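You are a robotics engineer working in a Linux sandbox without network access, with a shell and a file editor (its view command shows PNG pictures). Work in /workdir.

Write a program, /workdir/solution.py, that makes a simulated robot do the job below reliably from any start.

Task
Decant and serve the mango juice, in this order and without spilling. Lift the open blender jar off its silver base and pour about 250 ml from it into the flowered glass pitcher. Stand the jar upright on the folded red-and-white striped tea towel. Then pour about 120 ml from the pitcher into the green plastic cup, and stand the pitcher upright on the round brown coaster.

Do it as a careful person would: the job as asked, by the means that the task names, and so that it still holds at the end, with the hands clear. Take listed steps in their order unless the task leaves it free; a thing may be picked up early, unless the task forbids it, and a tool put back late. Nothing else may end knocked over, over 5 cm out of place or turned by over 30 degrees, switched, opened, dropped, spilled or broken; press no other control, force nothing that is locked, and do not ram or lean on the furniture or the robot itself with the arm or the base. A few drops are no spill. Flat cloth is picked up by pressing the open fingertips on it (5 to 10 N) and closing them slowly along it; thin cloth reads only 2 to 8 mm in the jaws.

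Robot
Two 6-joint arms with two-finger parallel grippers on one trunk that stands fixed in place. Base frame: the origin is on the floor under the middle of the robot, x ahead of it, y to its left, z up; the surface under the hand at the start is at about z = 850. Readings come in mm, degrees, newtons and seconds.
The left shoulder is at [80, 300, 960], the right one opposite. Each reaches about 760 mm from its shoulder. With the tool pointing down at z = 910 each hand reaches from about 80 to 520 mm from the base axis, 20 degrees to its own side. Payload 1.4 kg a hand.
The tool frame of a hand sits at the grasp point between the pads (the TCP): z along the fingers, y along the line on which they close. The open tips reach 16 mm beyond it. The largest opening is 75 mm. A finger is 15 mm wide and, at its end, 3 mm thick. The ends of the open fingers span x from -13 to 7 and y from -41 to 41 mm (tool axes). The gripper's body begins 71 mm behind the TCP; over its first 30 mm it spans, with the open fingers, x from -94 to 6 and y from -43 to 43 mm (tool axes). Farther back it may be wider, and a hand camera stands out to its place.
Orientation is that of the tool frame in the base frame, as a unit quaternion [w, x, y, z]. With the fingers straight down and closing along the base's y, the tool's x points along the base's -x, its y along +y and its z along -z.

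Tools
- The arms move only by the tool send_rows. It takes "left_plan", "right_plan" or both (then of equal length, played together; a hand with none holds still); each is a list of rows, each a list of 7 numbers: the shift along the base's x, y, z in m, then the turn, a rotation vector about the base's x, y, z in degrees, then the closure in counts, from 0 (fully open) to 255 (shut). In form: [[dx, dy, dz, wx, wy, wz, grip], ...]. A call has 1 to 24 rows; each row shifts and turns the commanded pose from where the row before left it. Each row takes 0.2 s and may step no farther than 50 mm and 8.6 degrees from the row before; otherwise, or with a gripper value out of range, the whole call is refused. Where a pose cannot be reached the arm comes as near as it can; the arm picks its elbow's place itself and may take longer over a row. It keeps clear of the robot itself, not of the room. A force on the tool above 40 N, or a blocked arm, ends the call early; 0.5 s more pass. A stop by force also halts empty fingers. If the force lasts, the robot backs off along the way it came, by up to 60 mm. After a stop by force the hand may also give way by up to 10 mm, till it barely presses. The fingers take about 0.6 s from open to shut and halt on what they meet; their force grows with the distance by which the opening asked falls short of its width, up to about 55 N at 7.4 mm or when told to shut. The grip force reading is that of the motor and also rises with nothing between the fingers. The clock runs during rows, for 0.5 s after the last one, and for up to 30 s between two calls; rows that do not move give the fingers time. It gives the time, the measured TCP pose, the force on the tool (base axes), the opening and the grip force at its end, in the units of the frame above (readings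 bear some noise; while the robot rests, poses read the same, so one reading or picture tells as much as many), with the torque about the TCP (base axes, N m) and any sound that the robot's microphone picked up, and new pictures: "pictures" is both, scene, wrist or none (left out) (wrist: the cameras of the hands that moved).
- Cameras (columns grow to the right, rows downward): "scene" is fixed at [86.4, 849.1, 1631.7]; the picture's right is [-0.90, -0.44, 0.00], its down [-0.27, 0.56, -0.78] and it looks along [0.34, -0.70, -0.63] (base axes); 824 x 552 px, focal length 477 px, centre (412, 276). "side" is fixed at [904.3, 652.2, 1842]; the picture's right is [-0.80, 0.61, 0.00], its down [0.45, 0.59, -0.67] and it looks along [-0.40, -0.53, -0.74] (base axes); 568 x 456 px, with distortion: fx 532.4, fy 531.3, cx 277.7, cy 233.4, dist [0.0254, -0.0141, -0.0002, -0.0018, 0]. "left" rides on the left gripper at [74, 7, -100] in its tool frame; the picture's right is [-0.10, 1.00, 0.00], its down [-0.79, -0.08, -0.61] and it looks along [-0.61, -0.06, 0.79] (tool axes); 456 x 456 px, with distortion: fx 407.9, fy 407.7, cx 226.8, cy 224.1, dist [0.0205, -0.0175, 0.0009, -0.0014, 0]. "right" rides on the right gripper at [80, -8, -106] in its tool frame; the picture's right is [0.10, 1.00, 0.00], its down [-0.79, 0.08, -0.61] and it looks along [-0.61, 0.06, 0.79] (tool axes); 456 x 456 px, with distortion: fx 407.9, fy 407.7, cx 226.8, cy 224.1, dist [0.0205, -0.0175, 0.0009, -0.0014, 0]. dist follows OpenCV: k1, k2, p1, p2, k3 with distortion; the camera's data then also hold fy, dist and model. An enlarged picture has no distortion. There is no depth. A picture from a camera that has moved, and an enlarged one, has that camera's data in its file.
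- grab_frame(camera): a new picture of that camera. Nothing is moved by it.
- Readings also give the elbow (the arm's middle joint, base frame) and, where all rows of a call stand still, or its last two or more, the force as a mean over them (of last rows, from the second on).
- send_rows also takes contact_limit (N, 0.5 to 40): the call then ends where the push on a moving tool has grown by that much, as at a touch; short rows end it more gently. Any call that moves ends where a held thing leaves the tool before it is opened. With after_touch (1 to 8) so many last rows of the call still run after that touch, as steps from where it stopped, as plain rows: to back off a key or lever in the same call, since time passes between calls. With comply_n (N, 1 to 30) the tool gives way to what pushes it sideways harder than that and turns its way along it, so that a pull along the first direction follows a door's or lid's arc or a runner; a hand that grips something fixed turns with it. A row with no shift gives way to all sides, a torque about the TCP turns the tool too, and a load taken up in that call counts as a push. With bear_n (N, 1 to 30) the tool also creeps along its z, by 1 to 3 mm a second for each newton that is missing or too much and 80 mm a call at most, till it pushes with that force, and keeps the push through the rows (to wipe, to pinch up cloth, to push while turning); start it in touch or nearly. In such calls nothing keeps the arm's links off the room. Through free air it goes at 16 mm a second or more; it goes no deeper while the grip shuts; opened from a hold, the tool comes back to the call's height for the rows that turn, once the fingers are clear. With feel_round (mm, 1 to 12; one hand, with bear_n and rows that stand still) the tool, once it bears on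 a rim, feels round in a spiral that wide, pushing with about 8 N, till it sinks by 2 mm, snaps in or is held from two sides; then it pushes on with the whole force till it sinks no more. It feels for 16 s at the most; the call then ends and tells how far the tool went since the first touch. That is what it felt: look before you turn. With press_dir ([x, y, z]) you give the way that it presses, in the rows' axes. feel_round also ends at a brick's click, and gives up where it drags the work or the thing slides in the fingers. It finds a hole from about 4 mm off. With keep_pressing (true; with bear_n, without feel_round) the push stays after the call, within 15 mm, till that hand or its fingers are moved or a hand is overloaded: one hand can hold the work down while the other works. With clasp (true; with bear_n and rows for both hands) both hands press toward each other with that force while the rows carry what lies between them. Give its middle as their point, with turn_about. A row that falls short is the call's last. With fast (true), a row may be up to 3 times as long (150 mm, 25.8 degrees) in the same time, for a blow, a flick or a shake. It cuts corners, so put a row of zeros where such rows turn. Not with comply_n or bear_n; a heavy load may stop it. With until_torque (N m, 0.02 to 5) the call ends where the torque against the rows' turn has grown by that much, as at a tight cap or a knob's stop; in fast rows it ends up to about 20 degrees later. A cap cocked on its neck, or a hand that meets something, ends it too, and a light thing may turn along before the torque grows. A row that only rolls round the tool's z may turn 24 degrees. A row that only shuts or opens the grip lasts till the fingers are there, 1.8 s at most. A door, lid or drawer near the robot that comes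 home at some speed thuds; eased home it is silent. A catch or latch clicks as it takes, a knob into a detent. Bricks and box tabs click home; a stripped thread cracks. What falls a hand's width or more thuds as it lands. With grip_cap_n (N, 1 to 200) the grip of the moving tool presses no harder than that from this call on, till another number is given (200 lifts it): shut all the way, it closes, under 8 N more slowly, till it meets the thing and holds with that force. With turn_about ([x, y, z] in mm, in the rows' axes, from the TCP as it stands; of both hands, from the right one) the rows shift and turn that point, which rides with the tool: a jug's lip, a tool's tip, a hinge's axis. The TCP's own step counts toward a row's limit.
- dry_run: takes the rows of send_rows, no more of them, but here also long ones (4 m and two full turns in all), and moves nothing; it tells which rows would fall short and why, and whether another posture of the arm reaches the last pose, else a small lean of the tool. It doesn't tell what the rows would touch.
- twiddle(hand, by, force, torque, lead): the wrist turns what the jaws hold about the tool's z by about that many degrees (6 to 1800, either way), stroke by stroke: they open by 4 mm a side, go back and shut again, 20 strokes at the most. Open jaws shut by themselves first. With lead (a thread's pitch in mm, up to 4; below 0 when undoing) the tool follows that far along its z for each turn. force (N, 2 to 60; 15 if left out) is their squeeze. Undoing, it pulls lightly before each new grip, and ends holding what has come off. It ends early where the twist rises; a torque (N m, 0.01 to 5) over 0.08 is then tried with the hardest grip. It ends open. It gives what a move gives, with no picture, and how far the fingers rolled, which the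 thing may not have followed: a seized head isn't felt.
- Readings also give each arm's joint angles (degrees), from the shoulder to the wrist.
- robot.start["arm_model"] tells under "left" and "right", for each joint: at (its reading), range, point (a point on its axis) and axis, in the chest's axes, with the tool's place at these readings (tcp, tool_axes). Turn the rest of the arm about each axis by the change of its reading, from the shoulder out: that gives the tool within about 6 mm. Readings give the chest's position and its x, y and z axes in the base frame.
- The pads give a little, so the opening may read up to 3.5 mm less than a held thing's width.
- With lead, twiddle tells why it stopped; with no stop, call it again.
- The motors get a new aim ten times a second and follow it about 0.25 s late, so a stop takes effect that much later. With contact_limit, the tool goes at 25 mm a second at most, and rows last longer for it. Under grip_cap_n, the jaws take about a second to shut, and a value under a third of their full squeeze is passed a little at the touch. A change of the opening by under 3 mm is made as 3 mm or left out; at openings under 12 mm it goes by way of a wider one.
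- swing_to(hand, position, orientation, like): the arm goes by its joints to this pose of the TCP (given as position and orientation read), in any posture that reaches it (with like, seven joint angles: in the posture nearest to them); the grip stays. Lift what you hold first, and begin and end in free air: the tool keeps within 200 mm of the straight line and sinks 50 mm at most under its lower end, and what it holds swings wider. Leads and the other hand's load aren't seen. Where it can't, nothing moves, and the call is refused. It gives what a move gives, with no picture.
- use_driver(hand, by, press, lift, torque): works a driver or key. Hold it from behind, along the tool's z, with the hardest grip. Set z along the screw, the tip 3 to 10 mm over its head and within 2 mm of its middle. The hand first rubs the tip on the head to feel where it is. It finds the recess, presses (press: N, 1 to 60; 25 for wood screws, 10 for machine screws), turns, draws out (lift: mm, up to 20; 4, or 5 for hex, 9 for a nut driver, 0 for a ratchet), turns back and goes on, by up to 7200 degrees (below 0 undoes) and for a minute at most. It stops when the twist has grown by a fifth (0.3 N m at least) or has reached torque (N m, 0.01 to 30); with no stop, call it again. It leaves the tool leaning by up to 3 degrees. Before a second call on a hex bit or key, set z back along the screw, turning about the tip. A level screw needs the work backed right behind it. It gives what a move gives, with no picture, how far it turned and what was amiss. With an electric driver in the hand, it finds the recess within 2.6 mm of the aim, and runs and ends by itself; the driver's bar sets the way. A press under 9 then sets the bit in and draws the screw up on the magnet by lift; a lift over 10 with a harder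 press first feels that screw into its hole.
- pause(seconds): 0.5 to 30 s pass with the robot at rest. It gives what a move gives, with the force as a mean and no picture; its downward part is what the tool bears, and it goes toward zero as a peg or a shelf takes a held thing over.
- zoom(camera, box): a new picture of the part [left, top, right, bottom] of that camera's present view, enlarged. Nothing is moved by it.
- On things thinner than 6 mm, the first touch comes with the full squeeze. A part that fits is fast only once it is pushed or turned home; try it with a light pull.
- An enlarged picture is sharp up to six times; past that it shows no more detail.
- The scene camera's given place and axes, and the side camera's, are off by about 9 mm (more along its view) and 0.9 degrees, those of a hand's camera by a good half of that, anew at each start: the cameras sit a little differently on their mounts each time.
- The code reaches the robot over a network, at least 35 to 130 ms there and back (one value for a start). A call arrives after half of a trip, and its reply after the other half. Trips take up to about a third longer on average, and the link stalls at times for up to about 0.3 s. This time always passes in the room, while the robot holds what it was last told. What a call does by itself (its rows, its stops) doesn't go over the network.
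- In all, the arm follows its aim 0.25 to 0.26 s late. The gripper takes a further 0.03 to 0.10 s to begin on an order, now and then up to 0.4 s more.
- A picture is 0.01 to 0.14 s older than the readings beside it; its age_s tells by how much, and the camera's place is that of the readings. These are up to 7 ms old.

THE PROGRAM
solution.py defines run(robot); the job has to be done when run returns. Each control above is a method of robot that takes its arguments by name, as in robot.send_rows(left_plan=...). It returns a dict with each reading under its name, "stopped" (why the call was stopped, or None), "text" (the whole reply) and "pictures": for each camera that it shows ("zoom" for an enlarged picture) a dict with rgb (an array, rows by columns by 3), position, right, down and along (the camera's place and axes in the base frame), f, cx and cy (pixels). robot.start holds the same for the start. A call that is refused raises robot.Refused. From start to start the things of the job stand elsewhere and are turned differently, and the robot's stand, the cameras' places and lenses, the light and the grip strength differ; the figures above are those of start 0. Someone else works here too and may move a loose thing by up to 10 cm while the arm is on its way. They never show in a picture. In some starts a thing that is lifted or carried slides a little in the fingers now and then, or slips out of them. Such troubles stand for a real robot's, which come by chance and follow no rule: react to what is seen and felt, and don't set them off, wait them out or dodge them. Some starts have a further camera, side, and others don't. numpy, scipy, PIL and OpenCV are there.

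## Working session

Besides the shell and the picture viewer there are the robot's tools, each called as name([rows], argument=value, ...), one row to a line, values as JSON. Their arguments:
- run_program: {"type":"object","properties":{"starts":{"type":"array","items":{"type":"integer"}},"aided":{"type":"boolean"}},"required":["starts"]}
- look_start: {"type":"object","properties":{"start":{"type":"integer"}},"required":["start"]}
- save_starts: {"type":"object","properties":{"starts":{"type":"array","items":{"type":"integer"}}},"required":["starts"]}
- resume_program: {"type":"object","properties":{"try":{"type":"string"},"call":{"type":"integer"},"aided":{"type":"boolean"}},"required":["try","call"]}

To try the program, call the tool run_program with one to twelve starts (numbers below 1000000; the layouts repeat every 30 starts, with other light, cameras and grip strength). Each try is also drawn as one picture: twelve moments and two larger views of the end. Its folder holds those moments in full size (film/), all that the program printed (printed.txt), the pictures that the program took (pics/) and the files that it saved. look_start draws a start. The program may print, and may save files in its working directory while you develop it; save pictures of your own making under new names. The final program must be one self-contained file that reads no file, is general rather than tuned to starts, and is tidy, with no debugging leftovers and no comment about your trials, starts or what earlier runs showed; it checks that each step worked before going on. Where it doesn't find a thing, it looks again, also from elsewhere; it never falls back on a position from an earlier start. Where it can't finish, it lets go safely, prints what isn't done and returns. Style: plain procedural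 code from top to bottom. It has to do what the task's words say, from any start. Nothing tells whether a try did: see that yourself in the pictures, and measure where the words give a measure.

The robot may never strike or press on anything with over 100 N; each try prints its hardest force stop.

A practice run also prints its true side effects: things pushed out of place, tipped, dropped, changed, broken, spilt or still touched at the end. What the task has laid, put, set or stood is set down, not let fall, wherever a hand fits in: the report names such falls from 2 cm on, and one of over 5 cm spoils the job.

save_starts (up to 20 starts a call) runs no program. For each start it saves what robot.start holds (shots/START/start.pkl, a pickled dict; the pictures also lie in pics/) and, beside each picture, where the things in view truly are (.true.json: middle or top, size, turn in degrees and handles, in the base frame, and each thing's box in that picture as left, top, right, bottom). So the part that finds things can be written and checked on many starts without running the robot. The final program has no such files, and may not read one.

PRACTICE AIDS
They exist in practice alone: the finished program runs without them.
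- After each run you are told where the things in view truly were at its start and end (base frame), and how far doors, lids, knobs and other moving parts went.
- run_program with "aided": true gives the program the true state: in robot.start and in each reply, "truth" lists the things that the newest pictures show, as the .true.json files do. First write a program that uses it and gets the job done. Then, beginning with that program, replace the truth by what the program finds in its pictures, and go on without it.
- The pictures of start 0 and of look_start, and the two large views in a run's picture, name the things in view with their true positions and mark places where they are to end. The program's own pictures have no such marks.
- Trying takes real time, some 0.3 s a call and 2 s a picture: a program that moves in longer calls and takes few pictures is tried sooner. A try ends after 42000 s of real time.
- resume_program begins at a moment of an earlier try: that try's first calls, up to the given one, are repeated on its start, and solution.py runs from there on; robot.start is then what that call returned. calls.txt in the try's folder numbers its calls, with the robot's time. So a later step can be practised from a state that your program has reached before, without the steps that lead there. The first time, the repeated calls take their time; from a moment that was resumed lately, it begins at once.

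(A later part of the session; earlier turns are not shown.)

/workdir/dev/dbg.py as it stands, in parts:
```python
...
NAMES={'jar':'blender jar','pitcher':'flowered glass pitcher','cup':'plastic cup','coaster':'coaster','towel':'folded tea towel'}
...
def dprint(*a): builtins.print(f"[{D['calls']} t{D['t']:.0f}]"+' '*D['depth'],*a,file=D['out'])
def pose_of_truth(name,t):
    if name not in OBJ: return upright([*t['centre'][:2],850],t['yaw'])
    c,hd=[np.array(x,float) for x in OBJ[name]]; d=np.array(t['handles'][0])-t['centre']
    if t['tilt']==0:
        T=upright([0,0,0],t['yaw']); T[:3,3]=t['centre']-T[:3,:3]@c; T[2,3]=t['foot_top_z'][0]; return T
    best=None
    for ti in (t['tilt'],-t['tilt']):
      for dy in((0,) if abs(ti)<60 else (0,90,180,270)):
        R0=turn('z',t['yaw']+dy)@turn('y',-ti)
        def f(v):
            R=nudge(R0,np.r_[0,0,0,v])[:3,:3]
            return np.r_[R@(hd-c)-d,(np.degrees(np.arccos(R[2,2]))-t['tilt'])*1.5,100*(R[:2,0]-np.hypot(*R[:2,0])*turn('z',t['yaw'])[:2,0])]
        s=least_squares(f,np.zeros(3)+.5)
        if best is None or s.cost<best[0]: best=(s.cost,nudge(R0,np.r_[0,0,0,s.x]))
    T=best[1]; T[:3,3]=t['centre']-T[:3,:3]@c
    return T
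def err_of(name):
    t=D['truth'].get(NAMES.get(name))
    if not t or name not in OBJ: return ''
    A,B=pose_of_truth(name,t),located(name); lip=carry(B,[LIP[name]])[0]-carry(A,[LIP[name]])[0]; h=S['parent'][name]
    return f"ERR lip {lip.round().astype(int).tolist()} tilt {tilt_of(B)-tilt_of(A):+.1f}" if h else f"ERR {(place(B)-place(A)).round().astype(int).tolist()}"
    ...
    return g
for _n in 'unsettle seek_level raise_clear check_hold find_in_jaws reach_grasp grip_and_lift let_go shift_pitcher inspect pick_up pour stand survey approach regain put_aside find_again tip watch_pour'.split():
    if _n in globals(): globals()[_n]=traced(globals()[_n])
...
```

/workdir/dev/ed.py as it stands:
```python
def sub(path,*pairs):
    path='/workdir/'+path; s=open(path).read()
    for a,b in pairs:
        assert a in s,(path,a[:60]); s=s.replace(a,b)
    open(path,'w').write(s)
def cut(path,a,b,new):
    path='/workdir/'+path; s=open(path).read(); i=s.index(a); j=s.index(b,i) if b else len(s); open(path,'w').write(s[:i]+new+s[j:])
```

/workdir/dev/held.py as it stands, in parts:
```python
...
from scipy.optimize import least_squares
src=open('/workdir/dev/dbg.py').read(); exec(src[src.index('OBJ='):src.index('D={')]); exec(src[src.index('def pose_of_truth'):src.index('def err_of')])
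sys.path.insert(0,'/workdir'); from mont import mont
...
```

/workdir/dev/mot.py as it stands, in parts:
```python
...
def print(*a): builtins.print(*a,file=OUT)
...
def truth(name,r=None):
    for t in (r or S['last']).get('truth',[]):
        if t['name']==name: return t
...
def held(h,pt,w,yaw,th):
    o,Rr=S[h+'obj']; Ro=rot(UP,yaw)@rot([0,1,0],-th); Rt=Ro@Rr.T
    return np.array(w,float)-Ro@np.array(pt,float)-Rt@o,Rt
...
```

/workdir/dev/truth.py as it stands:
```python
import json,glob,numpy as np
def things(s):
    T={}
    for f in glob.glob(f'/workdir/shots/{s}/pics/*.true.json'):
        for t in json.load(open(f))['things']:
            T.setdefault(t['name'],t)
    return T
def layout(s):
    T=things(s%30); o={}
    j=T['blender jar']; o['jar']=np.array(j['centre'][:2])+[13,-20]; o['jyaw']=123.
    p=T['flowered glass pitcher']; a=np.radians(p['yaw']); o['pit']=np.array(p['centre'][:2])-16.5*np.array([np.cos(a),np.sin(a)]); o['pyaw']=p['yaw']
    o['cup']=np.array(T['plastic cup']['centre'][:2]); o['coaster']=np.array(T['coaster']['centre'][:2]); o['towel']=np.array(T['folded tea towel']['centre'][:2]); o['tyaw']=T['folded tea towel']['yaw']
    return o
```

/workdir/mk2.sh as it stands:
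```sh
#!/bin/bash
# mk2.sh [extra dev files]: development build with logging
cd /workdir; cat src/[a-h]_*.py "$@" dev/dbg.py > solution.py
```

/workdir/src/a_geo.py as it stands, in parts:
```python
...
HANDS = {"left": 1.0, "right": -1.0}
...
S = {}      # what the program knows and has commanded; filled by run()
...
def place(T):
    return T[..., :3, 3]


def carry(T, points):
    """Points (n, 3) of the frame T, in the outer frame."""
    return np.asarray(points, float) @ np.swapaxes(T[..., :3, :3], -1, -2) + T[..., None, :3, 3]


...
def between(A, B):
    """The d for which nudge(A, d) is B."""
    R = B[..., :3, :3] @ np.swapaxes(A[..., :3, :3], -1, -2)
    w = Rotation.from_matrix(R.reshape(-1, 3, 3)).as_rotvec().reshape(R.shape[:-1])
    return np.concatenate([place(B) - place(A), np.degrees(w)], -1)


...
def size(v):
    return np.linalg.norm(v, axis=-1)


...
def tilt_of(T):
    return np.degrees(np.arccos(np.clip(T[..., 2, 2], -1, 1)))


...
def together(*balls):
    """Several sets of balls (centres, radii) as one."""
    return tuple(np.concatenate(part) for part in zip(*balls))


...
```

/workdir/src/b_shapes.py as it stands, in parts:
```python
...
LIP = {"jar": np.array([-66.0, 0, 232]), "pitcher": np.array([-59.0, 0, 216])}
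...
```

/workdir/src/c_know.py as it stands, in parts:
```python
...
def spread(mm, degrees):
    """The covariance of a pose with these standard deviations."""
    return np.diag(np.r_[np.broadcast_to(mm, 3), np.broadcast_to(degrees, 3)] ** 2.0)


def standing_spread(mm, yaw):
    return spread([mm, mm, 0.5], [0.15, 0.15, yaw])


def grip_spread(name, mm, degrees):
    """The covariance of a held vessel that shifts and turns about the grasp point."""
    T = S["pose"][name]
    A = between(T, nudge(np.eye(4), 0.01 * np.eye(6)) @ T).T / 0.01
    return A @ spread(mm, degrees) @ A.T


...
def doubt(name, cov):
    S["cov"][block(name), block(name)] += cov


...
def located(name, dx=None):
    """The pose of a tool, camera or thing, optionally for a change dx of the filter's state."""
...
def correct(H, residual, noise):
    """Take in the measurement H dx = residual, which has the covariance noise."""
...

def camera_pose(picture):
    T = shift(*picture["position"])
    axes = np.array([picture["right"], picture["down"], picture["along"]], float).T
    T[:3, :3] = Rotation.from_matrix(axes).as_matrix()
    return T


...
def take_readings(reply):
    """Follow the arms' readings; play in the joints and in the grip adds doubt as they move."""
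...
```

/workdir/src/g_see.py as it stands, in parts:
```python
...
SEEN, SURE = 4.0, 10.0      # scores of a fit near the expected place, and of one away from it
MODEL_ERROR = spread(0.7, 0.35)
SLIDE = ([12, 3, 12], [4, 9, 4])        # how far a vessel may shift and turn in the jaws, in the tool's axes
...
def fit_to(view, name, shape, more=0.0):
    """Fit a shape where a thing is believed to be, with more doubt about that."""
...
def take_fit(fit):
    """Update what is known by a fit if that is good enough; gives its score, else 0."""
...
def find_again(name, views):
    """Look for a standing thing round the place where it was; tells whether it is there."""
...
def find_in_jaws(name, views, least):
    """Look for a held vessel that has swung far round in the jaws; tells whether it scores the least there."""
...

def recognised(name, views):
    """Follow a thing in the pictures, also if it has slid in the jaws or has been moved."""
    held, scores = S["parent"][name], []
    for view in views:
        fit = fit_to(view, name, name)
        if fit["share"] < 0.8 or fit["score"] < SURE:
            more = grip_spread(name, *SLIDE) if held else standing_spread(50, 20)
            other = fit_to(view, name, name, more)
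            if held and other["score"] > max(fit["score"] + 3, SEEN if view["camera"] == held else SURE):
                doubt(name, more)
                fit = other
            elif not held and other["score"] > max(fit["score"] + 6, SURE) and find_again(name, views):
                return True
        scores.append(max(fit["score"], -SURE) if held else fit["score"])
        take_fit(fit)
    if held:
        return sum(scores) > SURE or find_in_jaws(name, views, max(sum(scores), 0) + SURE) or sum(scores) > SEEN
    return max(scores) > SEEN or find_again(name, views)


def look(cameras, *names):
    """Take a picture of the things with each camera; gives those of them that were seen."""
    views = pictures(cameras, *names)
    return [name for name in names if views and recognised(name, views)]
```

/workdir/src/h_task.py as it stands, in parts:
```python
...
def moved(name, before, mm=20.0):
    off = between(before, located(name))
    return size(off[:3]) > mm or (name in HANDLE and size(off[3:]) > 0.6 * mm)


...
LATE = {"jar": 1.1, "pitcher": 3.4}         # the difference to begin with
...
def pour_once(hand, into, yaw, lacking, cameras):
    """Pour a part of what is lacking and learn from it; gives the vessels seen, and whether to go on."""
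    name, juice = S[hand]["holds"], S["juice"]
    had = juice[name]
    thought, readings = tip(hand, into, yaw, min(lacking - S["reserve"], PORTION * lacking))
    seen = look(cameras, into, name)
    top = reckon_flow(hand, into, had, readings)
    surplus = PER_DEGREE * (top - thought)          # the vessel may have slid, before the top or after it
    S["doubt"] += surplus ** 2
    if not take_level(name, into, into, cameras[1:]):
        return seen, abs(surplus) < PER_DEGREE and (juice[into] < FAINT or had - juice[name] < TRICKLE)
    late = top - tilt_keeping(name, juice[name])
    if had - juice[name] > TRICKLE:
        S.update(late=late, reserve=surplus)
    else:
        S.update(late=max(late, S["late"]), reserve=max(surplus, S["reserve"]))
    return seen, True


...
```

View /workdir/v/m.jpg

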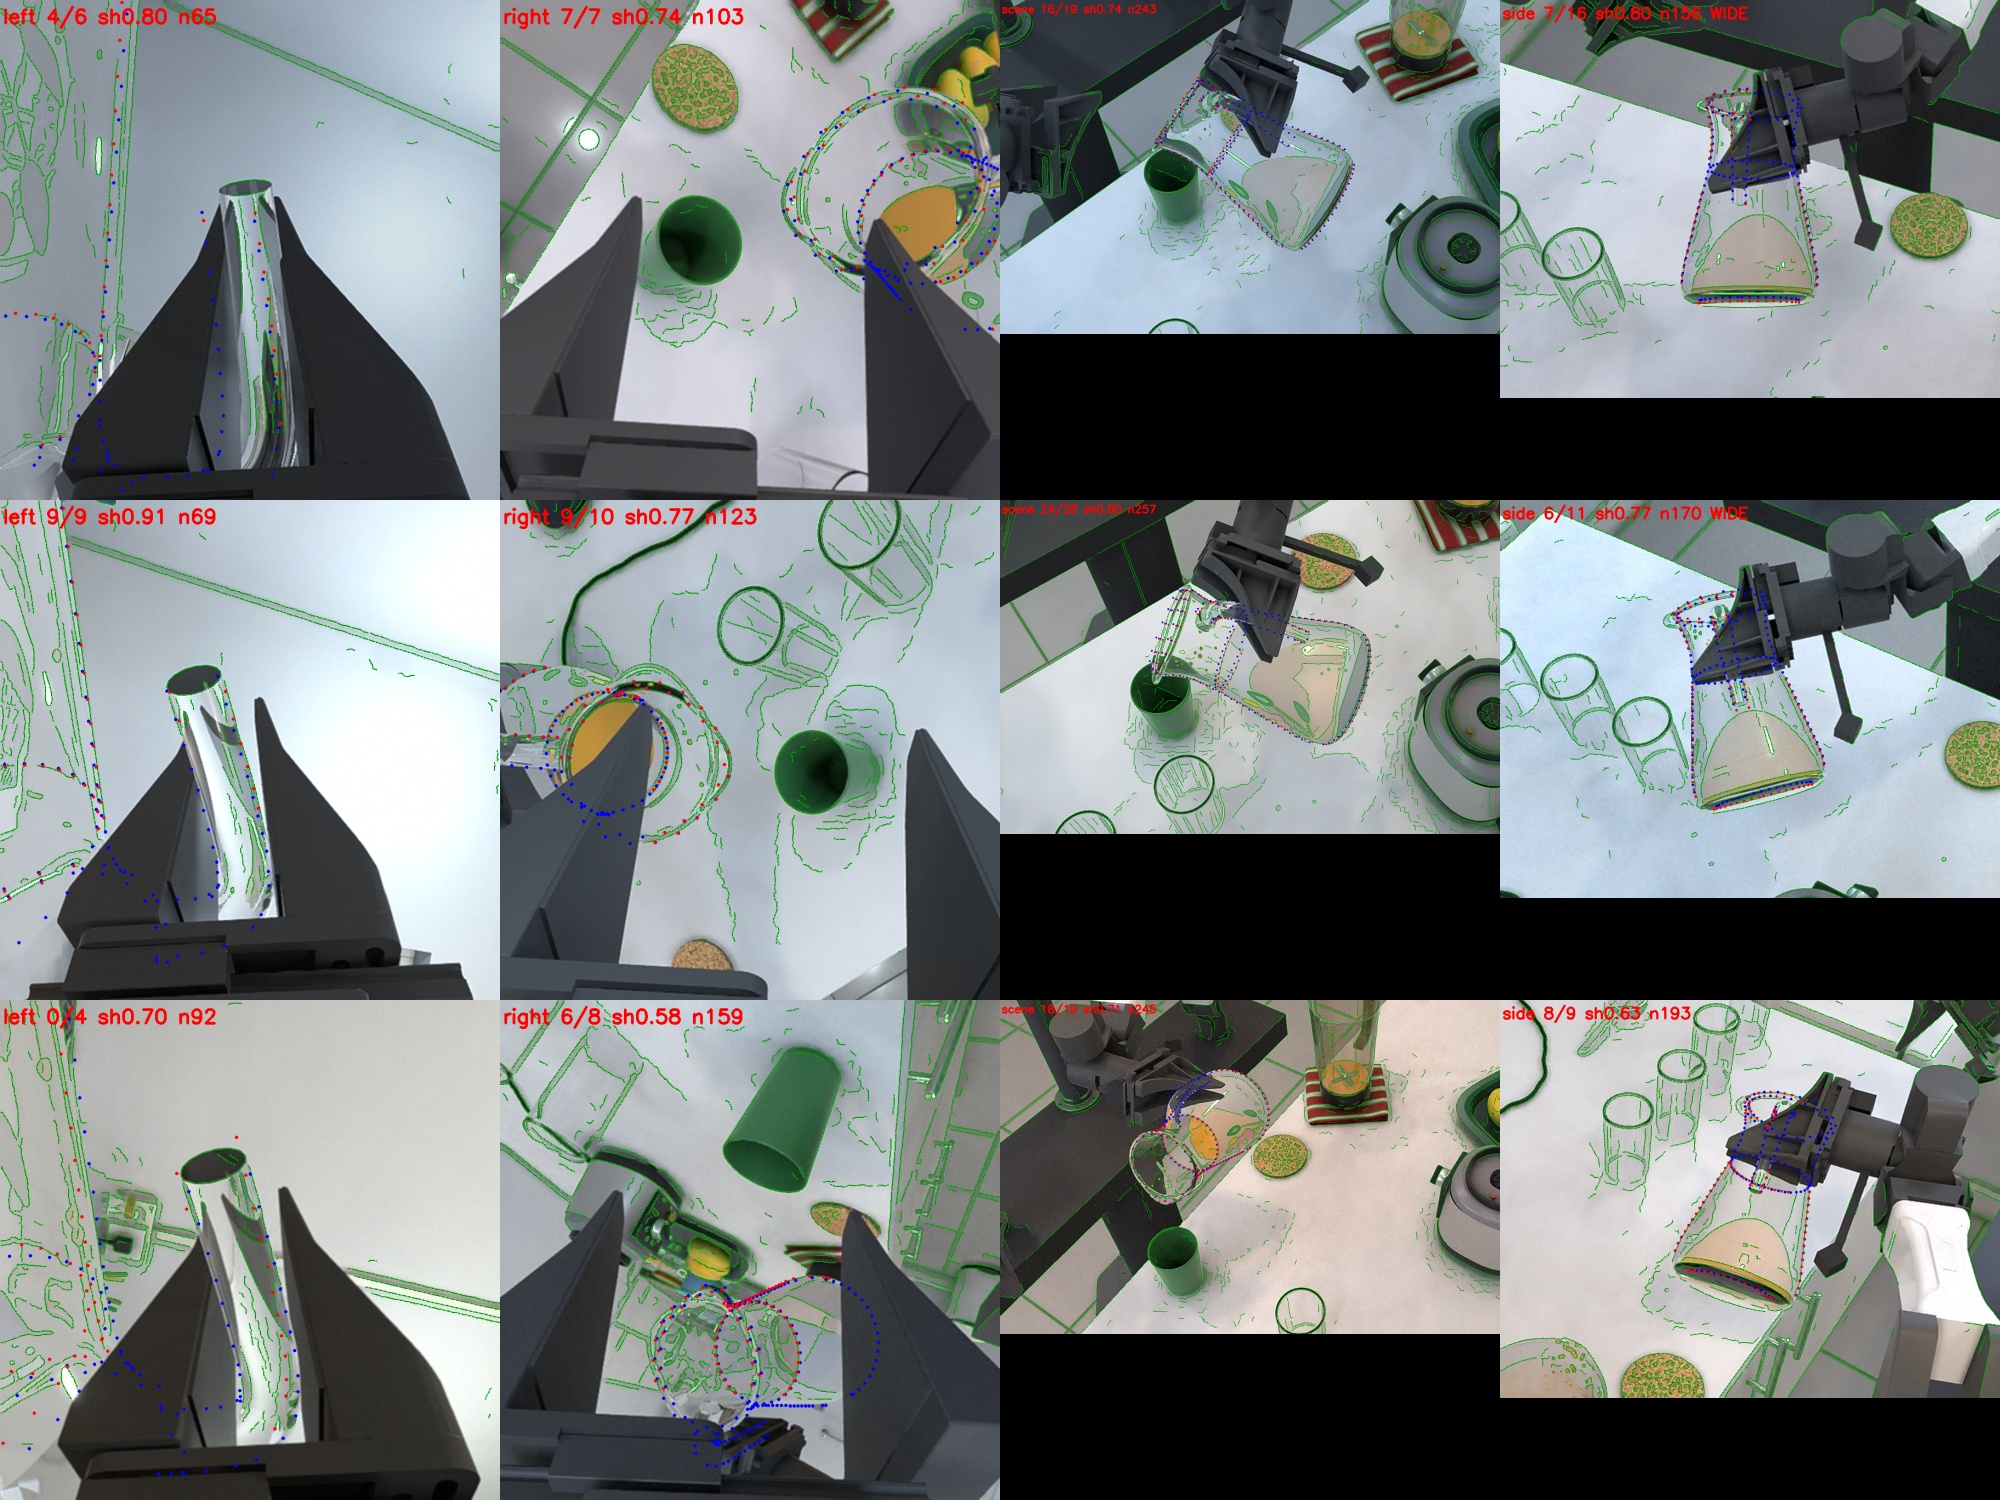

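```bash
cd /workdir && export OMP_NUM_THREADS=1; cp -r src src_038; cat > /tmp/e.py <<'EOF'
import sys; sys.path.insert(0,'dev')
from ed import sub, cut
sub('src/c_know.py',('def camera_pose(picture):','''def knowledge():
    """A copy of all that correct() and doubt() change."""
    return dict(S["pose"]), S["cov"].copy(), {hand: S[hand]["aim"] for hand in HANDS}


def recall(poses, cov, aims):
    S.update(pose=dict(poses), cov=cov.copy())
    for hand, aim in aims.items():
        S[hand]["aim"] = aim


def camera_pose(picture):'''))
cut('src/g_see.py','def recognised(','def look(','''def fit_all(name, views):
    """Take in one picture of a thing after another; gives their scores."""
    scores = []
    for view in views:
        fit = fit_to(view, name, name)
        take_fit(fit)
        scores.append(max(fit["score"], -SURE))
    return np.array(scores)


def follow_held(name, views):
    """Follow a held vessel: it has slid in the jaws if that suits the pictures better, taken all together."""
    before, more = knowledge(), grip_spread(name, *SLIDE)
    loose = np.array([fit_to(view, name, name, more)["score"] for view in views])
    views, loose = [views[k] for k in np.argsort(-loose)], -np.sort(-loose)
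    firm = fit_all(name, views)
    total, best = firm.sum(), knowledge()
    needed = max(total + MARGIN, SEEN if len(views) == 1 else SURE)
    for k in np.flatnonzero(loose > np.maximum(firm + MARGIN, SEEN))[:2]:
        recall(*before)
        doubt(name, more)
        score = fit_all(name, [views[k]] + views[:k] + views[k + 1:]).sum()
        if score > needed:
            total, needed, best = score, score, knowledge()
    recall(*best)
    return total > SURE or find_in_jaws(name, views, max(total, 0) + SURE) or total > SEEN


def recognised(name, views):
    """Follow a thing in the pictures, also if it has slid in the jaws or has been moved."""
    if S["parent"][name]:
        return follow_held(name, views)
    scores = []
    for view in views:
        fit = fit_to(view, name, name)
        if fit["share"] < 0.8 or fit["score"] < SURE:
            elsewhere = fit_to(view, name, name, standing_spread(50, 20))["score"]
            if elsewhere > max(fit["score"] + 2 * MARGIN, SURE) and find_again(name, views):
                return True
        scores.append(fit["score"])
        take_fit(fit)
    return max(scores) > SEEN or find_again(name, views)


''')
sub('src/g_see.py',('MODEL_ERROR = ','MARGIN = 3.0        # by which a fit must be better to tell of a slide\nMODEL_ERROR = '))
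EOF
python /tmp/e.py; cat > dev/bench.py <<'EOF'
"bench.py SRCDIR RUN... : chain the filter through the logged looks at held vessels; errors against the truth"
import sys,glob,pickle,copy,time,os,numpy as np
np.set_printoptions(precision=1,suppress=True,linewidth=200)
exec(''.join(open(f).read() for f in sorted(glob.glob(f'/workdir/{sys.argv[1]}/[a-h]_*.py'))))
exec(os.environ.get('X',''))
from scipy.optimize import least_squares
src=open('/workdir/dev/dbg.py').read(); exec(src[src.index('NAMES='):src.index('D={')]); exec(src[src.index('def pose_of_truth'):src.index('def err_of')])
def logof(d): return pickle.loads(b''.join(open(f,'rb').read() for f in sorted(glob.glob(f'/workdir/runs/{d}/log.*'))))
def job(run):
    L=logof(run); E=L['log']; out=[]; cur=None; truth={}; k=0
    while k<len(E):
        e=E[k]; truth.update({t['name']:t for t in e['reply'].get('truth') or []})
        if e['m']!='zoom':
            if cur and any(a['holds'] for a in e['arms'].values()):
                take_readings(e['reply'])
                if 'grip_and_lift' in e['stack'] and 'check_hold' in E[k+1]['stack'] and 'check_hold' not in e['stack']: doubt(cur,grip_spread(cur,3,2))
            else: cur=None
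            k+=1; continue
        j=k
        while j<len(E) and E[j]['m']=='zoom' and E[j]['stack']==e['stack'] and E[j]['camera'] not in [x['camera'] for x in E[k:j]]: j+=1
        group,k=E[k:j],j; held=[e['S'][h]['holds'] for h in HANDS if e['S'][h]['holds']]
        for x in group: truth.update({t['name']:t for t in x['reply'].get('truth') or []})
        if not held or 'look' not in e['stack'] or 'let_go' in e['stack']: continue
        if not cur: S.clear(); S.update(copy.deepcopy(e['S']),lens=L['lens'],random=np.random.default_rng(int(os.environ.get('SEED',1)))); cur=held[0]
        views=[dict(x['view'],rgb=cv2.imdecode(x['view']['png'],1),camera=x['camera'],read=S['read'],old=False,widths={h:S[h]['width'] for h in HANDS}) for x in group]
        for v in views: v['size']=np.array(v['rgb'].shape[1::-1]); doubt(v['camera']+' camera',spread(0.2,0.015)*(v['camera'] not in HANDS))
        if 'pour' in e['stack'] and 'check_hold' not in e['stack']: recognised('cup' if cur=='pitcher' else 'pitcher',views)
        t=time.time(); r=recognised(cur,views); t=time.time()-t
        A,B=pose_of_truth(cur,truth[NAMES[cur]]),located(cur); lip=carry(B,[LIP[cur]])[0]-carry(A,[LIP[cur]])[0]
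        out.append((run,e['call'],cur,len(views),bool(r),tilt_of(A),tilt_of(B)-tilt_of(A),size(between(A,B)[3:]),size(lip),size(between(A,B)[:3]),t))
    return out
from multiprocessing import Pool
with Pool(2) as p: R=sum(p.map(job,sys.argv[2:],1),[])
for r in R:
    if r[3]>1 and (not r[4] or r[5]>30 and abs(r[6])>1.5 or r[7]>5 or r[8]>15) or os.environ.get('V'): print('%s %d %s n%d %s tilt %.0f err %+.1f rot %.1f lip %.0f foot %.0f %.1fs'%r)
for n in ('jar','pitcher'):
    a=np.array([r[5:] for r in R if r[2]==n and r[3]>1]); b=a[a[:,0]>50]; rms=lambda v:np.sqrt((v**2).mean())
    print(n,len(a),f"rot {rms(a[:,2]):.2f} lip {rms(a[:,3]):.1f} foot {rms(a[:,4]):.1f} | steep {len(b)} tilt mean {b[:,1].mean():+.2f} rms {rms(b[:,1]):.2f} max {abs(b[:,1]).max():.1f} lip {rms(b[:,3]):.1f} | t {a[:,5].mean():.2f}")
EOF
R="038_start49 038_start47 038_start51 038_start54"; time python dev/bench.py src_038 $R; time python dev/bench.py src $R; SEED=2 python dev/bench.py src $R
```

```text
038_start49 305 pitcher n4 True tilt 66 err -2.5 rot 2.7 lip 9 foot 11 0.8s
038_start49 314 pitcher n4 True tilt 68 err -3.5 rot 3.9 lip 10 foot 12 0.8s
038_start49 337 pitcher n4 True tilt 71 err -3.7 rot 4.3 lip 11 foot 9 0.8s
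038_start47 333 pitcher n4 True tilt 68 err -5.2 rot 5.4 lip 13 foot 10 0.6s
038_start51 250 pitcher n4 True tilt 42 err +4.8 rot 5.5 lip 16 foot 19 0.6s
038_start54 128 jar n4 True tilt 58 err -3.1 rot 3.3 lip 5 foot 14 0.6s
038_start54 284 pitcher n4 True tilt 41 err +0.4 rot 1.4 lip 15 foot 14 0.8s
038_start54 298 pitcher n4 True tilt 9 err +0.1 rot 0.7 lip 15 foot 13 0.7s
038_start54 364 pitcher n4 True tilt 10 err +0.7 rot 1.6 lip 16 foot 17 0.9s
jar 49 rot 1.24 lip 5.8 foot 5.7 | steep 14 tilt mean -0.14 rms 0.88 max 3.1 lip 4.5 | t 0.93
pitcher 64 rot 2.02 lip 9.0 foot 9.4 | steep 16 tilt mean -1.29 rms 2.04 max 5.2 lip 9.5 | t 0.80
038_start49 337 pitcher n4 True tilt 71 err -1.5 rot 1.9 lip 10 foot 11 1.4s
038_start54 298 pitcher n4 True tilt 9 err +0.2 rot 0.9 lip 16 foot 13 0.8s
038_start54 364 pitcher n4 True tilt 10 err +0.7 rot 2.0 lip 16 foot 18 1.7s
jar 49 rot 1.13 lip 5.2 foot 5.0 | steep 14 tilt mean +0.03 rms 0.35 max 0.8 lip 4.6 | t 1.53
pitcher 64 rot 1.41 lip 8.3 foot 8.7 | steep 16 tilt mean -0.21 rms 0.51 max 1.5 lip 8.6 | t 1.18
038_start47 98 pitcher n3 True tilt 6 err -2.1 rot 9.3 lip 18 foot 6 1.6s
038_start54 298 pitcher n4 True tilt 9 err +0.1 rot 0.9 lip 16 foot 13 1.2s
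038_start54 364 pitcher n4 True tilt 10 err +0.6 rot 1.3 lip 16 foot 17 1.8s
jar 49 rot 1.13 lip 4.8 foot 4.7 | steep 14 tilt mean +0.03 rms 0.34 max 0.7 lip 4.3 | t 1.56
pitcher 64 rot 1.86 lip 8.4 foot 8.7 | steep 16 tilt mean -0.25 rms 0.52 max 1.4 lip 8.6 | t 1.23
real	1m27.868s
user	2m33.402s
sys	0m7.112s

real	2m11.120s
user	3m25.926s
sys	0m9.118s
```

```bash
cd /workdir && export OMP_NUM_THREADS=1; cat > /tmp/e.py <<'EOF'
import sys; sys.path.insert(0,'dev')
from ed import sub, cut
sub('src/h_task.py',('reserve=max(surplus, S["reserve"]))','reserve=max(abs(surplus), S["reserve"]))'))
sub('dev/bench.py',("        out.append((run,","""        if tilt_of(A)>30:
            o='cup' if cur=='pitcher' else 'pitcher'; lip=lip-(place(located(o))-place(pose_of_truth(o,truth[NAMES[o]])))
            if os.environ.get('REL'): print(run,e['call'],cur,round(tilt_of(A)),lip)
        out.append((run,"""))
EOF
python /tmp/e.py; REL=1 python dev/bench.py src 038_start49 038_start47 038_start51 038_start54 | sort | cut -c1-150; ls runs/023_start10 runs/024_start10 runs/013_start12 runs/031_start45
```

```text
038_start49 337 pitcher n4 True tilt 71 err -1.5 rot 1.9 lip 5 foot 11 1.2s
038_start54 298 pitcher n4 True tilt 9 err +0.2 rot 0.9 lip 16 foot 13 0.7s
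038_start54 364 pitcher n4 True tilt 10 err +0.7 rot 2.0 lip 16 foot 18 1.5s
jar 49 rot 1.13 lip 4.6 foot 5.0 | steep 14 tilt mean +0.03 rms 0.35 max 0.8 lip 2.2 | t 1.43
pitcher 64 rot 1.41 lip 6.5 foot 8.7 | steep 16 tilt mean -0.21 rms 0.51 max 1.5 lip 2.0 | t 1.09
runs/013_start12:
calls.txt
film.png
log.pkl
out.txt
printed.txt
solution.py

runs/023_start10:
calls.txt
film.png
log.pkl
out.txt
printed.txt
solution.py

runs/024_start10:
calls.txt
film.png
log.pkl
out.txt
printed.txt
solution.py

runs/031_start45:
calls.txt
film.png
log.pkl
out.txt
printed.txt
rec.pkl
solution.py
```

```bash
cd /workdir && export OMP_NUM_THREADS=1; python dev/fake.py 3 25 | grep -v '^The '; ./mk2.sh; cat > dg.sh <<'EOF'
#!/bin/bash
for r in "$@"; do echo "== $r"; grep -E "POURED|LATE|<|STOP|SOUND|unsettle|NO VIEW|cpu|put_aside|regain|shift_pitcher|seek|Traceback" $r/out.txt | grep -v -E "find_again False|find_in_jaws False" | sed -E 's/ +/ /g' | awk '/LATE/{sub(/.*LATE/,"   late"); print last $0; last=""; next} {if(last)print last; last=$0} END{if(last)print last}'; done
EOF
chmod +x dg.sh
```

```text
25  | r v0.99 el23 d513 | r v0.96 el25 d472 | l v1.00 el60 d451 LO sc45 le3 si63 | l v1.00 el25 d349  shift 0 [304 t308] cpu 9 real 9 pics 183 
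3  | r v0.98 el22 d514 | r v0.96 el25 d460 | r v0.99 el56 d425 LO sc33 ri3 si39 | r v1.00 el25 d405  shift 0 [294 t309] cpu 9 real 9 pics 174 
```

run_program(starts=[55,56,58,49,39,42], aided=true)

```text
start 55: the program ran to its end; ended at 809 s after 547 calls; force stops 0; side effects: none; picture: runs/039_start55/film.png
truly, at the start (base frame, mm): blender jar middle [777.0, 220.0, 1116.0], turned 123.0 degrees; flowered glass pitcher middle [550.0, 45.0, 958.0], turned -90.0 degrees; folded tea towel middle [454.0, 403.0, 858.0], turned 127.0 degrees; plastic cup middle [434.0, -148.0, 900.0], turned -151.0 degrees; coaster middle [396.0, 105.0, 853.0], turned 92.0 degrees; drinking glass middle [625.0, -250.0, 912.0], turned -70.0 degrees; drinking glass middle [640.0, -370.0, 912.0], turned -50.0 degrees; drinking glass middle [635.0, -130.0, 912.0], turned -90.0 degrees; pulse button middle [703.0, 220.0, 902.0], slid to -0.0 (shut 0.0, open 3.0); blender speed dial middle [695.0, 200.0, 936.0], turned to 0.0 degrees (shut 0.0, open 120.0); drinking glass middle [650.0, -500.0, 912.0], turned -30.0 degrees; mango middle [718.0, 448.0, 883.0], turned -28.0 degrees; right counter cupboard door middle [364.0, -343.0, 485.0], turned to 0.0 degrees (shut 0.0, open 108.0); blender base middle [790.0, 200.0, 931.0], turned -90.0 degrees; mango middle [750.0, 527.0, 884.0], turned -20.0 degrees; left counter cupboard door middle [364.0, 143.0, 485.0], turned to 0.0 degrees (shut 0.0, open 108.0)
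truly, at the end (base frame, mm): blender jar middle [447.0, 426.0, 983.0], turned 112.0 degrees; flowered glass pitcher middle [390.0, 98.0, 964.0], turned -101.0 degrees; folded tea towel middle [456.0, 403.0, 858.0], turned 126.0 degrees; plastic cup middle [434.0, -148.0, 900.0], turned -151.0 degrees; coaster middle [397.0, 103.0, 853.0], turned 94.0 degrees; blender rotor middle [456.0, 403.0, 907.0], turned to -1.3 degrees (shut 0.0, open 360.0)
truly, parts that move: pulse button slides from 0 (shut) to 3 (open) mm: -0 at the start, -0 to -0 on the way, -0 at the end; blender speed dial turns from 0 (shut) to 120 (open) degrees: 0 at the start, 0 to 0 on the way, 0 at the end; right counter cupboard door turns from 0 (shut) to 108 (open) degrees: 0 at the start, 0 to 0 on the way, 0 at the end; left counter cupboard door turns from 0 (shut) to 108 (open) degrees: 0 at the start, 0 to 0 on the way, 0 at the end; drive coupling turns from 0 (shut) to 360 (open) degrees: -0 at the start, -0 to -0 on the way, -0 at the end; safety pin slides from 0 (shut) to 5 (open) mm: -0 at the start, -0 to -0 on the way, -0 at the end; blender rotor turns from 0 (shut) to 360 (open) degrees: -1.3 at the start, -1.3 to -1.3 on the way, -1.3 at the end; top counter drawer slides from 0 (shut) to 475 (open) mm: 0 at the start, 0 to 0 on the way, 0 at the end
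The pitcher got about 236 ml, and the jar stands on the towel.
The cup got about 123 ml, and the pitcher stands on the coaster.

start 56: the program ran to its end; ended at 634 s after 424 calls; force stops 0; side effects: none; picture: runs/039_start56/film.png
truly, at the start (base frame, mm): blender jar middle [777.0, 170.0, 1116.0], turned 123.0 degrees; flowered glass pitcher middle [563.0, -28.0, 958.0], turned -2.0 degrees; folded tea towel middle [430.0, 456.0, 858.0], turned 166.0 degrees; plastic cup middle [402.0, -141.0, 900.0], turned 94.0 degrees; coaster middle [489.0, 158.0, 853.0], turned 91.0 degrees; drinking glass middle [625.0, -300.0, 912.0], turned -70.0 degrees; drinking glass middle [635.0, -180.0, 912.0], turned -90.0 degrees; blender speed dial middle [695.0, 150.0, 936.0], turned to 0.0 degrees (shut 0.0, open 120.0); mango middle [718.0, 398.0, 883.0], turned -28.0 degrees; mango middle [750.0, 477.0, 884.0], turned -20.0 degrees; right counter cupboard door middle [364.0, -393.0, 485.0], turned to 0.0 degrees (shut 0.0, open 108.0); blender base middle [790.0, 150.0, 931.0], turned -90.0 degrees; green tray middle [781.0, 464.0, 864.0], turned -115.0 degrees; spoon middle [390.0, 750.0, 859.0], turned -90.0 degrees
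truly, at the end (base frame, mm): blender jar middle [424.0, 479.0, 983.0], turned 121.0 degrees; flowered glass pitcher middle [493.0, 174.0, 964.0], turned 68.0 degrees; folded tea towel middle [434.0, 457.0, 858.0], turned 166.0 degrees; plastic cup middle [402.0, -141.0, 900.0], turned 94.0 degrees; coaster middle [490.0, 158.0, 853.0], turned 90.0 degrees; blender rotor middle [436.0, 459.0, 907.0], turned to -1.3 degrees (shut 0.0, open 360.0)
truly, parts that move: blender speed dial turns from 0 (shut) to 120 (open) degrees: 0 at the start, 0 to 0 on the way, 0 at the end; right counter cupboard door turns from 0 (shut) to 108 (open) degrees: 0 at the start, 0 to 0 on the way, 0 at the end; pulse button slides from 0 (shut) to 3 (open) mm: -0 at the start, -0 to -0 on the way, -0 at the end; blender rotor turns from 0 (shut) to 360 (open) degrees: -1.3 at the start, -1.3 to -1.3 on the way, -1.3 at the end; drive coupling turns from 0 (shut) to 360 (open) degrees: -0 at the start, -0 to -0 on the way, -0 at the end; safety pin slides from 0 (shut) to 5 (open) mm: -0 at the start, -0 to -0 on the way, -0 at the end
The pitcher got about 254 ml, and the jar stands on the towel.
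The cup got about 127 ml, and the pitcher stands on the coaster.

start 58: the program ran to its end; ended at 572 s after 412 calls; force stops 0; side effects: none; picture: runs/039_start58/film.png
truly, at the start (base frame, mm): blender jar middle [777.0, 170.0, 1116.0], turned 123.0 degrees; flowered glass pitcher middle [570.0, 48.0, 958.0], turned -8.0 degrees; folded tea towel middle [445.0, 393.0, 858.0], turned -62.0 degrees; plastic cup middle [403.0, -121.0, 900.0], turned 42.0 degrees; coaster middle [393.0, 140.0, 853.0], turned -108.0 degrees; drinking glass middle [625.0, -300.0, 912.0], turned -70.0 degrees; drinking glass middle [635.0, -180.0, 912.0], turned -90.0 degrees; drinking glass middle [640.0, -420.0, 912.0], turned -50.0 degrees; pulse button middle [703.0, 170.0, 902.0], slid to -0.0 (shut 0.0, open 3.0); blender speed dial middle [695.0, 150.0, 936.0], turned to 0.0 degrees (shut 0.0, open 120.0); mango middle [718.0, 398.0, 883.0], turned -28.0 degrees; drinking glass middle [650.0, -550.0, 912.0], turned -30.0 degrees; mango middle [750.0, 477.0, 884.0], turned -20.0 degrees; top counter drawer middle [563.0, 640.0, 735.0], slid to 0.0 (shut 0.0, open 475.0); right counter cupboard door middle [364.0, -393.0, 485.0], turned to 0.0 degrees (shut 0.0, open 108.0); green tray middle [781.0, 464.0, 864.0], turned -115.0 degrees
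truly, at the end (base frame, mm): blender jar middle [436.0, 413.0, 983.0], turned 118.0 degrees; flowered glass pitcher middle [408.0, 130.0, 964.0], turned -50.0 degrees; folded tea towel middle [448.0, 392.0, 858.0], turned -63.0 degrees; plastic cup middle [403.0, -121.0, 900.0], turned 42.0 degrees; coaster middle [394.0, 139.0, 853.0], turned -110.0 degrees; blender rotor middle [448.0, 392.0, 907.0], turned to -1.3 degrees (shut 0.0, open 360.0)
truly, parts that move: pulse button slides from 0 (shut) to 3 (open) mm: -0 at the start, -0 to -0 on the way, -0 at the end; blender speed dial turns from 0 (shut) to 120 (open) degrees: 0 at the start, 0 to 0 on the way, 0 at the end; top counter drawer slides from 0 (shut) to 475 (open) mm: 0 at the start, 0 to 0 on the way, 0 at the end; right counter cupboard door turns from 0 (shut) to 108 (open) degrees: 0 at the start, 0 to 0 on the way, 0 at the end; blender rotor turns from 0 (shut) to 360 (open) degrees: -1.3 at the start, -1.3 to -1.3 on the way, -1.3 at the end; drive coupling turns from 0 (shut) to 360 (open) degrees: 0 at the start, 0 to 0 on the way, 0 at the end; safety pin slides from 0 (shut) to 5 (open) mm: -0 at the start, -0 to -0 on the way, -0 at the end
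The pitcher got about 243 ml, and the jar stands on the towel.
The cup got about 116 ml, and the pitcher stands on the coaster.

start 49: the program ran to its end; ended at 549 s after 387 calls; force stops 0; side effects: none; picture: runs/039_start49/film.png
truly, at the start (base frame, mm): blender jar middle [777.0, 220.0, 1116.0], turned 123.0 degrees; flowered glass pitcher middle [555.0, 178.0, 958.0], turned 19.0 degrees; folded tea towel middle [473.0, 483.0, 858.0], turned 160.0 degrees; plastic cup middle [429.0, 16.0, 900.0], turned 91.0 degrees; coaster middle [376.0, 210.0, 853.0], turned -90.0 degrees; drinking glass middle [625.0, -250.0, 912.0], turned -70.0 degrees; drinking glass middle [640.0, -370.0, 912.0], turned -50.0 degrees; drinking glass middle [635.0, -130.0, 912.0], turned -90.0 degrees; blender speed dial middle [695.0, 200.0, 936.0], turned to 0.0 degrees (shut 0.0, open 120.0); mango middle [718.0, 448.0, 883.0], turned -28.0 degrees; right counter cupboard door middle [364.0, -343.0, 485.0], turned to 0.0 degrees (shut 0.0, open 108.0); blender base middle [790.0, 200.0, 931.0], turned -90.0 degrees; mango middle [750.0, 527.0, 884.0], turned -20.0 degrees; green tray middle [781.0, 514.0, 864.0], turned -115.0 degrees
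truly, at the end (base frame, mm): blender jar middle [463.0, 506.0, 983.0], turned 121.0 degrees; flowered glass pitcher middle [389.0, 221.0, 964.0], turned 45.0 degrees; folded tea towel middle [474.0, 483.0, 858.0], turned 160.0 degrees; plastic cup middle [429.0, 16.0, 900.0], turned 91.0 degrees; coaster middle [376.0, 210.0, 853.0], turned -90.0 degrees; blender rotor middle [475.0, 485.0, 907.0], turned to -1.3 degrees (shut 0.0, open 360.0)
truly, parts that move: blender speed dial turns from 0 (shut) to 120 (open) degrees: 0 at the start, 0 to 0 on the way, 0 at the end; right counter cupboard door turns from 0 (shut) to 108 (open) degrees: 0 at the start, 0 to 0 on the way, 0 at the end; pulse button slides from 0 (shut) to 3 (open) mm: -0 at the start, -0 to -0 on the way, -0 at the end; blender rotor turns from 0 (shut) to 360 (open) degrees: -1.3 at the start, -1.3 to -1.3 on the way, -1.3 at the end; drive coupling turns from 0 (shut) to 360 (open) degrees: -0 at the start, -0 to -0 on the way, -0 at the end; safety pin slides from 0 (shut) to 5 (open) mm: -0 at the start, -0 to -0 on the way, -0 at the end
The pitcher got about 266 ml, and the jar stands on the towel.
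The cup got about 123 ml, and the pitcher stands on the coaster.

start 39: the program ran to its end; ended at 581 s after 384 calls; force stops 0; side effects: none; picture: runs/039_start39/film.png
truly, at the start (base frame, mm): blender jar middle [777.0, 270.0, 1116.0], turned 123.0 degrees; flowered glass pitcher middle [638.0, 69.0, 958.0], turned 7.0 degrees; folded tea towel middle [403.0, 491.0, 858.0], turned 177.0 degrees; plastic cup middle [426.0, -68.0, 900.0], turned 142.0 degrees; coaster middle [399.0, 247.0, 853.0], turned 22.0 degrees; drinking glass middle [640.0, -320.0, 912.0], turned -50.0 degrees; drinking glass middle [625.0, -200.0, 912.0], turned -70.0 degrees; drinking glass middle [650.0, -450.0, 912.0], turned -30.0 degrees; blender speed dial middle [695.0, 250.0, 936.0], turned to 0.0 degrees (shut 0.0, open 120.0); pulse button middle [703.0, 270.0, 902.0], slid to -0.0 (shut 0.0, open 3.0); drinking glass middle [635.0, -80.0, 912.0], turned -90.0 degrees; mango middle [718.0, 498.0, 883.0], turned -28.0 degrees; blender base middle [790.0, 250.0, 931.0], turned -90.0 degrees; right counter cupboard door middle [364.0, -293.0, 485.0], turned to 0.0 degrees (shut 0.0, open 108.0); left counter cupboard door middle [364.0, 193.0, 485.0], turned to 0.0 degrees (shut 0.0, open 108.0)
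truly, at the end (base frame, mm): blender jar middle [397.0, 512.0, 983.0], turned 118.0 degrees; flowered glass pitcher middle [405.0, 261.0, 964.0], turned 77.0 degrees; folded tea towel middle [408.0, 492.0, 858.0], turned 175.0 degrees; plastic cup middle [426.0, -68.0, 900.0], turned 142.0 degrees; coaster middle [399.0, 248.0, 853.0], turned 23.0 degrees; blender rotor middle [409.0, 491.0, 907.0], turned to -1.3 degrees (shut 0.0, open 360.0)
truly, parts that move: blender speed dial turns from 0 (shut) to 120 (open) degrees: 0 at the start, 0 to 0 on the way, 0 at the end; pulse button slides from 0 (shut) to 3 (open) mm: -0 at the start, -0 to -0 on the way, -0 at the end; right counter cupboard door turns from 0 (shut) to 108 (open) degrees: 0 at the start, 0 to 0 on the way, 0 at the end; left counter cupboard door turns from 0 (shut) to 108 (open) degrees: 0 at the start, 0 to 0 on the way, 0 at the end; blender rotor turns from 0 (shut) to 360 (open) degrees: -1.3 at the start, -1.3 to -1.3 on the way, -1.3 at the end; drive coupling turns from 0 (shut) to 360 (open) degrees: 0 at the start, 0 to 0 on the way, 0 at the end; safety pin slides from 0 (shut) to 5 (open) mm: -0 at the start, -0 to -0 on the way, -0 at the end; top counter drawer slides from 0 (shut) to 475 (open) mm: 0 at the start, 0 to 0 on the way, 0 at the end
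The pitcher got about 238 ml, and the jar stands on the towel.
The cup got about 118 ml, and the pitcher stands on the coaster.

start 42: the program ran to its end; ended at 479 s after 325 calls; force stops 0; side effects: none; picture: runs/039_start42/film.png
truly, at the start (base frame, mm): blender jar middle [777.0, 170.0, 1116.0], turned 123.0 degrees; flowered glass pitcher middle [571.0, 43.0, 958.0], turned 100.0 degrees; folded tea towel middle [428.0, 464.0, 858.0], turned -29.0 degrees; plastic cup middle [428.0, -70.0, 900.0], turned -2.0 degrees; coaster middle [389.0, 168.0, 853.0], turned 19.0 degrees; drinking glass middle [625.0, -300.0, 912.0], turned -70.0 degrees; drinking glass middle [635.0, -180.0, 912.0], turned -90.0 degrees; drinking glass middle [640.0, -420.0, 912.0], turned -50.0 degrees; blender speed dial middle [695.0, 150.0, 936.0], turned to 0.0 degrees (shut 0.0, open 120.0); mango middle [718.0, 398.0, 883.0], turned -28.0 degrees; mango middle [750.0, 477.0, 884.0], turned -20.0 degrees; green tray middle [781.0, 464.0, 864.0], turned -115.0 degrees; spoon middle [390.0, 750.0, 859.0], turned -90.0 degrees; blender base middle [790.0, 150.0, 931.0], turned -90.0 degrees
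truly, at the end (base frame, mm): blender jar middle [419.0, 484.0, 983.0], turned 119.0 degrees; flowered glass pitcher middle [397.0, 181.0, 964.0], turned 67.0 degrees; folded tea towel middle [430.0, 464.0, 858.0], turned -30.0 degrees; plastic cup middle [428.0, -70.0, 900.0], turned -3.0 degrees; coaster middle [389.0, 168.0, 853.0], turned 19.0 degrees; blender rotor middle [431.0, 463.0, 907.0], turned to -1.3 degrees (shut 0.0, open 360.0)
truly, parts that move: blender speed dial turns from 0 (shut) to 120 (open) degrees: 0 at the start, 0 to 0 on the way, 0 at the end; pulse button slides from 0 (shut) to 3 (open) mm: -0 at the start, -0 to -0 on the way, -0 at the end; blender rotor turns from 0 (shut) to 360 (open) degrees: -1.3 at the start, -1.3 to -1.3 on the way, -1.3 at the end; drive coupling turns from 0 (shut) to 360 (open) degrees: -0 at the start, -0 to -0 on the way, -0 at the end; safety pin slides from 0 (shut) to 5 (open) mm: -0 at the start, -0 to -0 on the way, -0 at the end; top counter drawer slides from 0 (shut) to 475 (open) mm: 0 at the start, 0 to 0 on the way, 0 at the end
The pitcher got about 239 ml, and the jar stands on the towel.
The cup got about 123 ml, and the pitcher stands on the coaster.
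```

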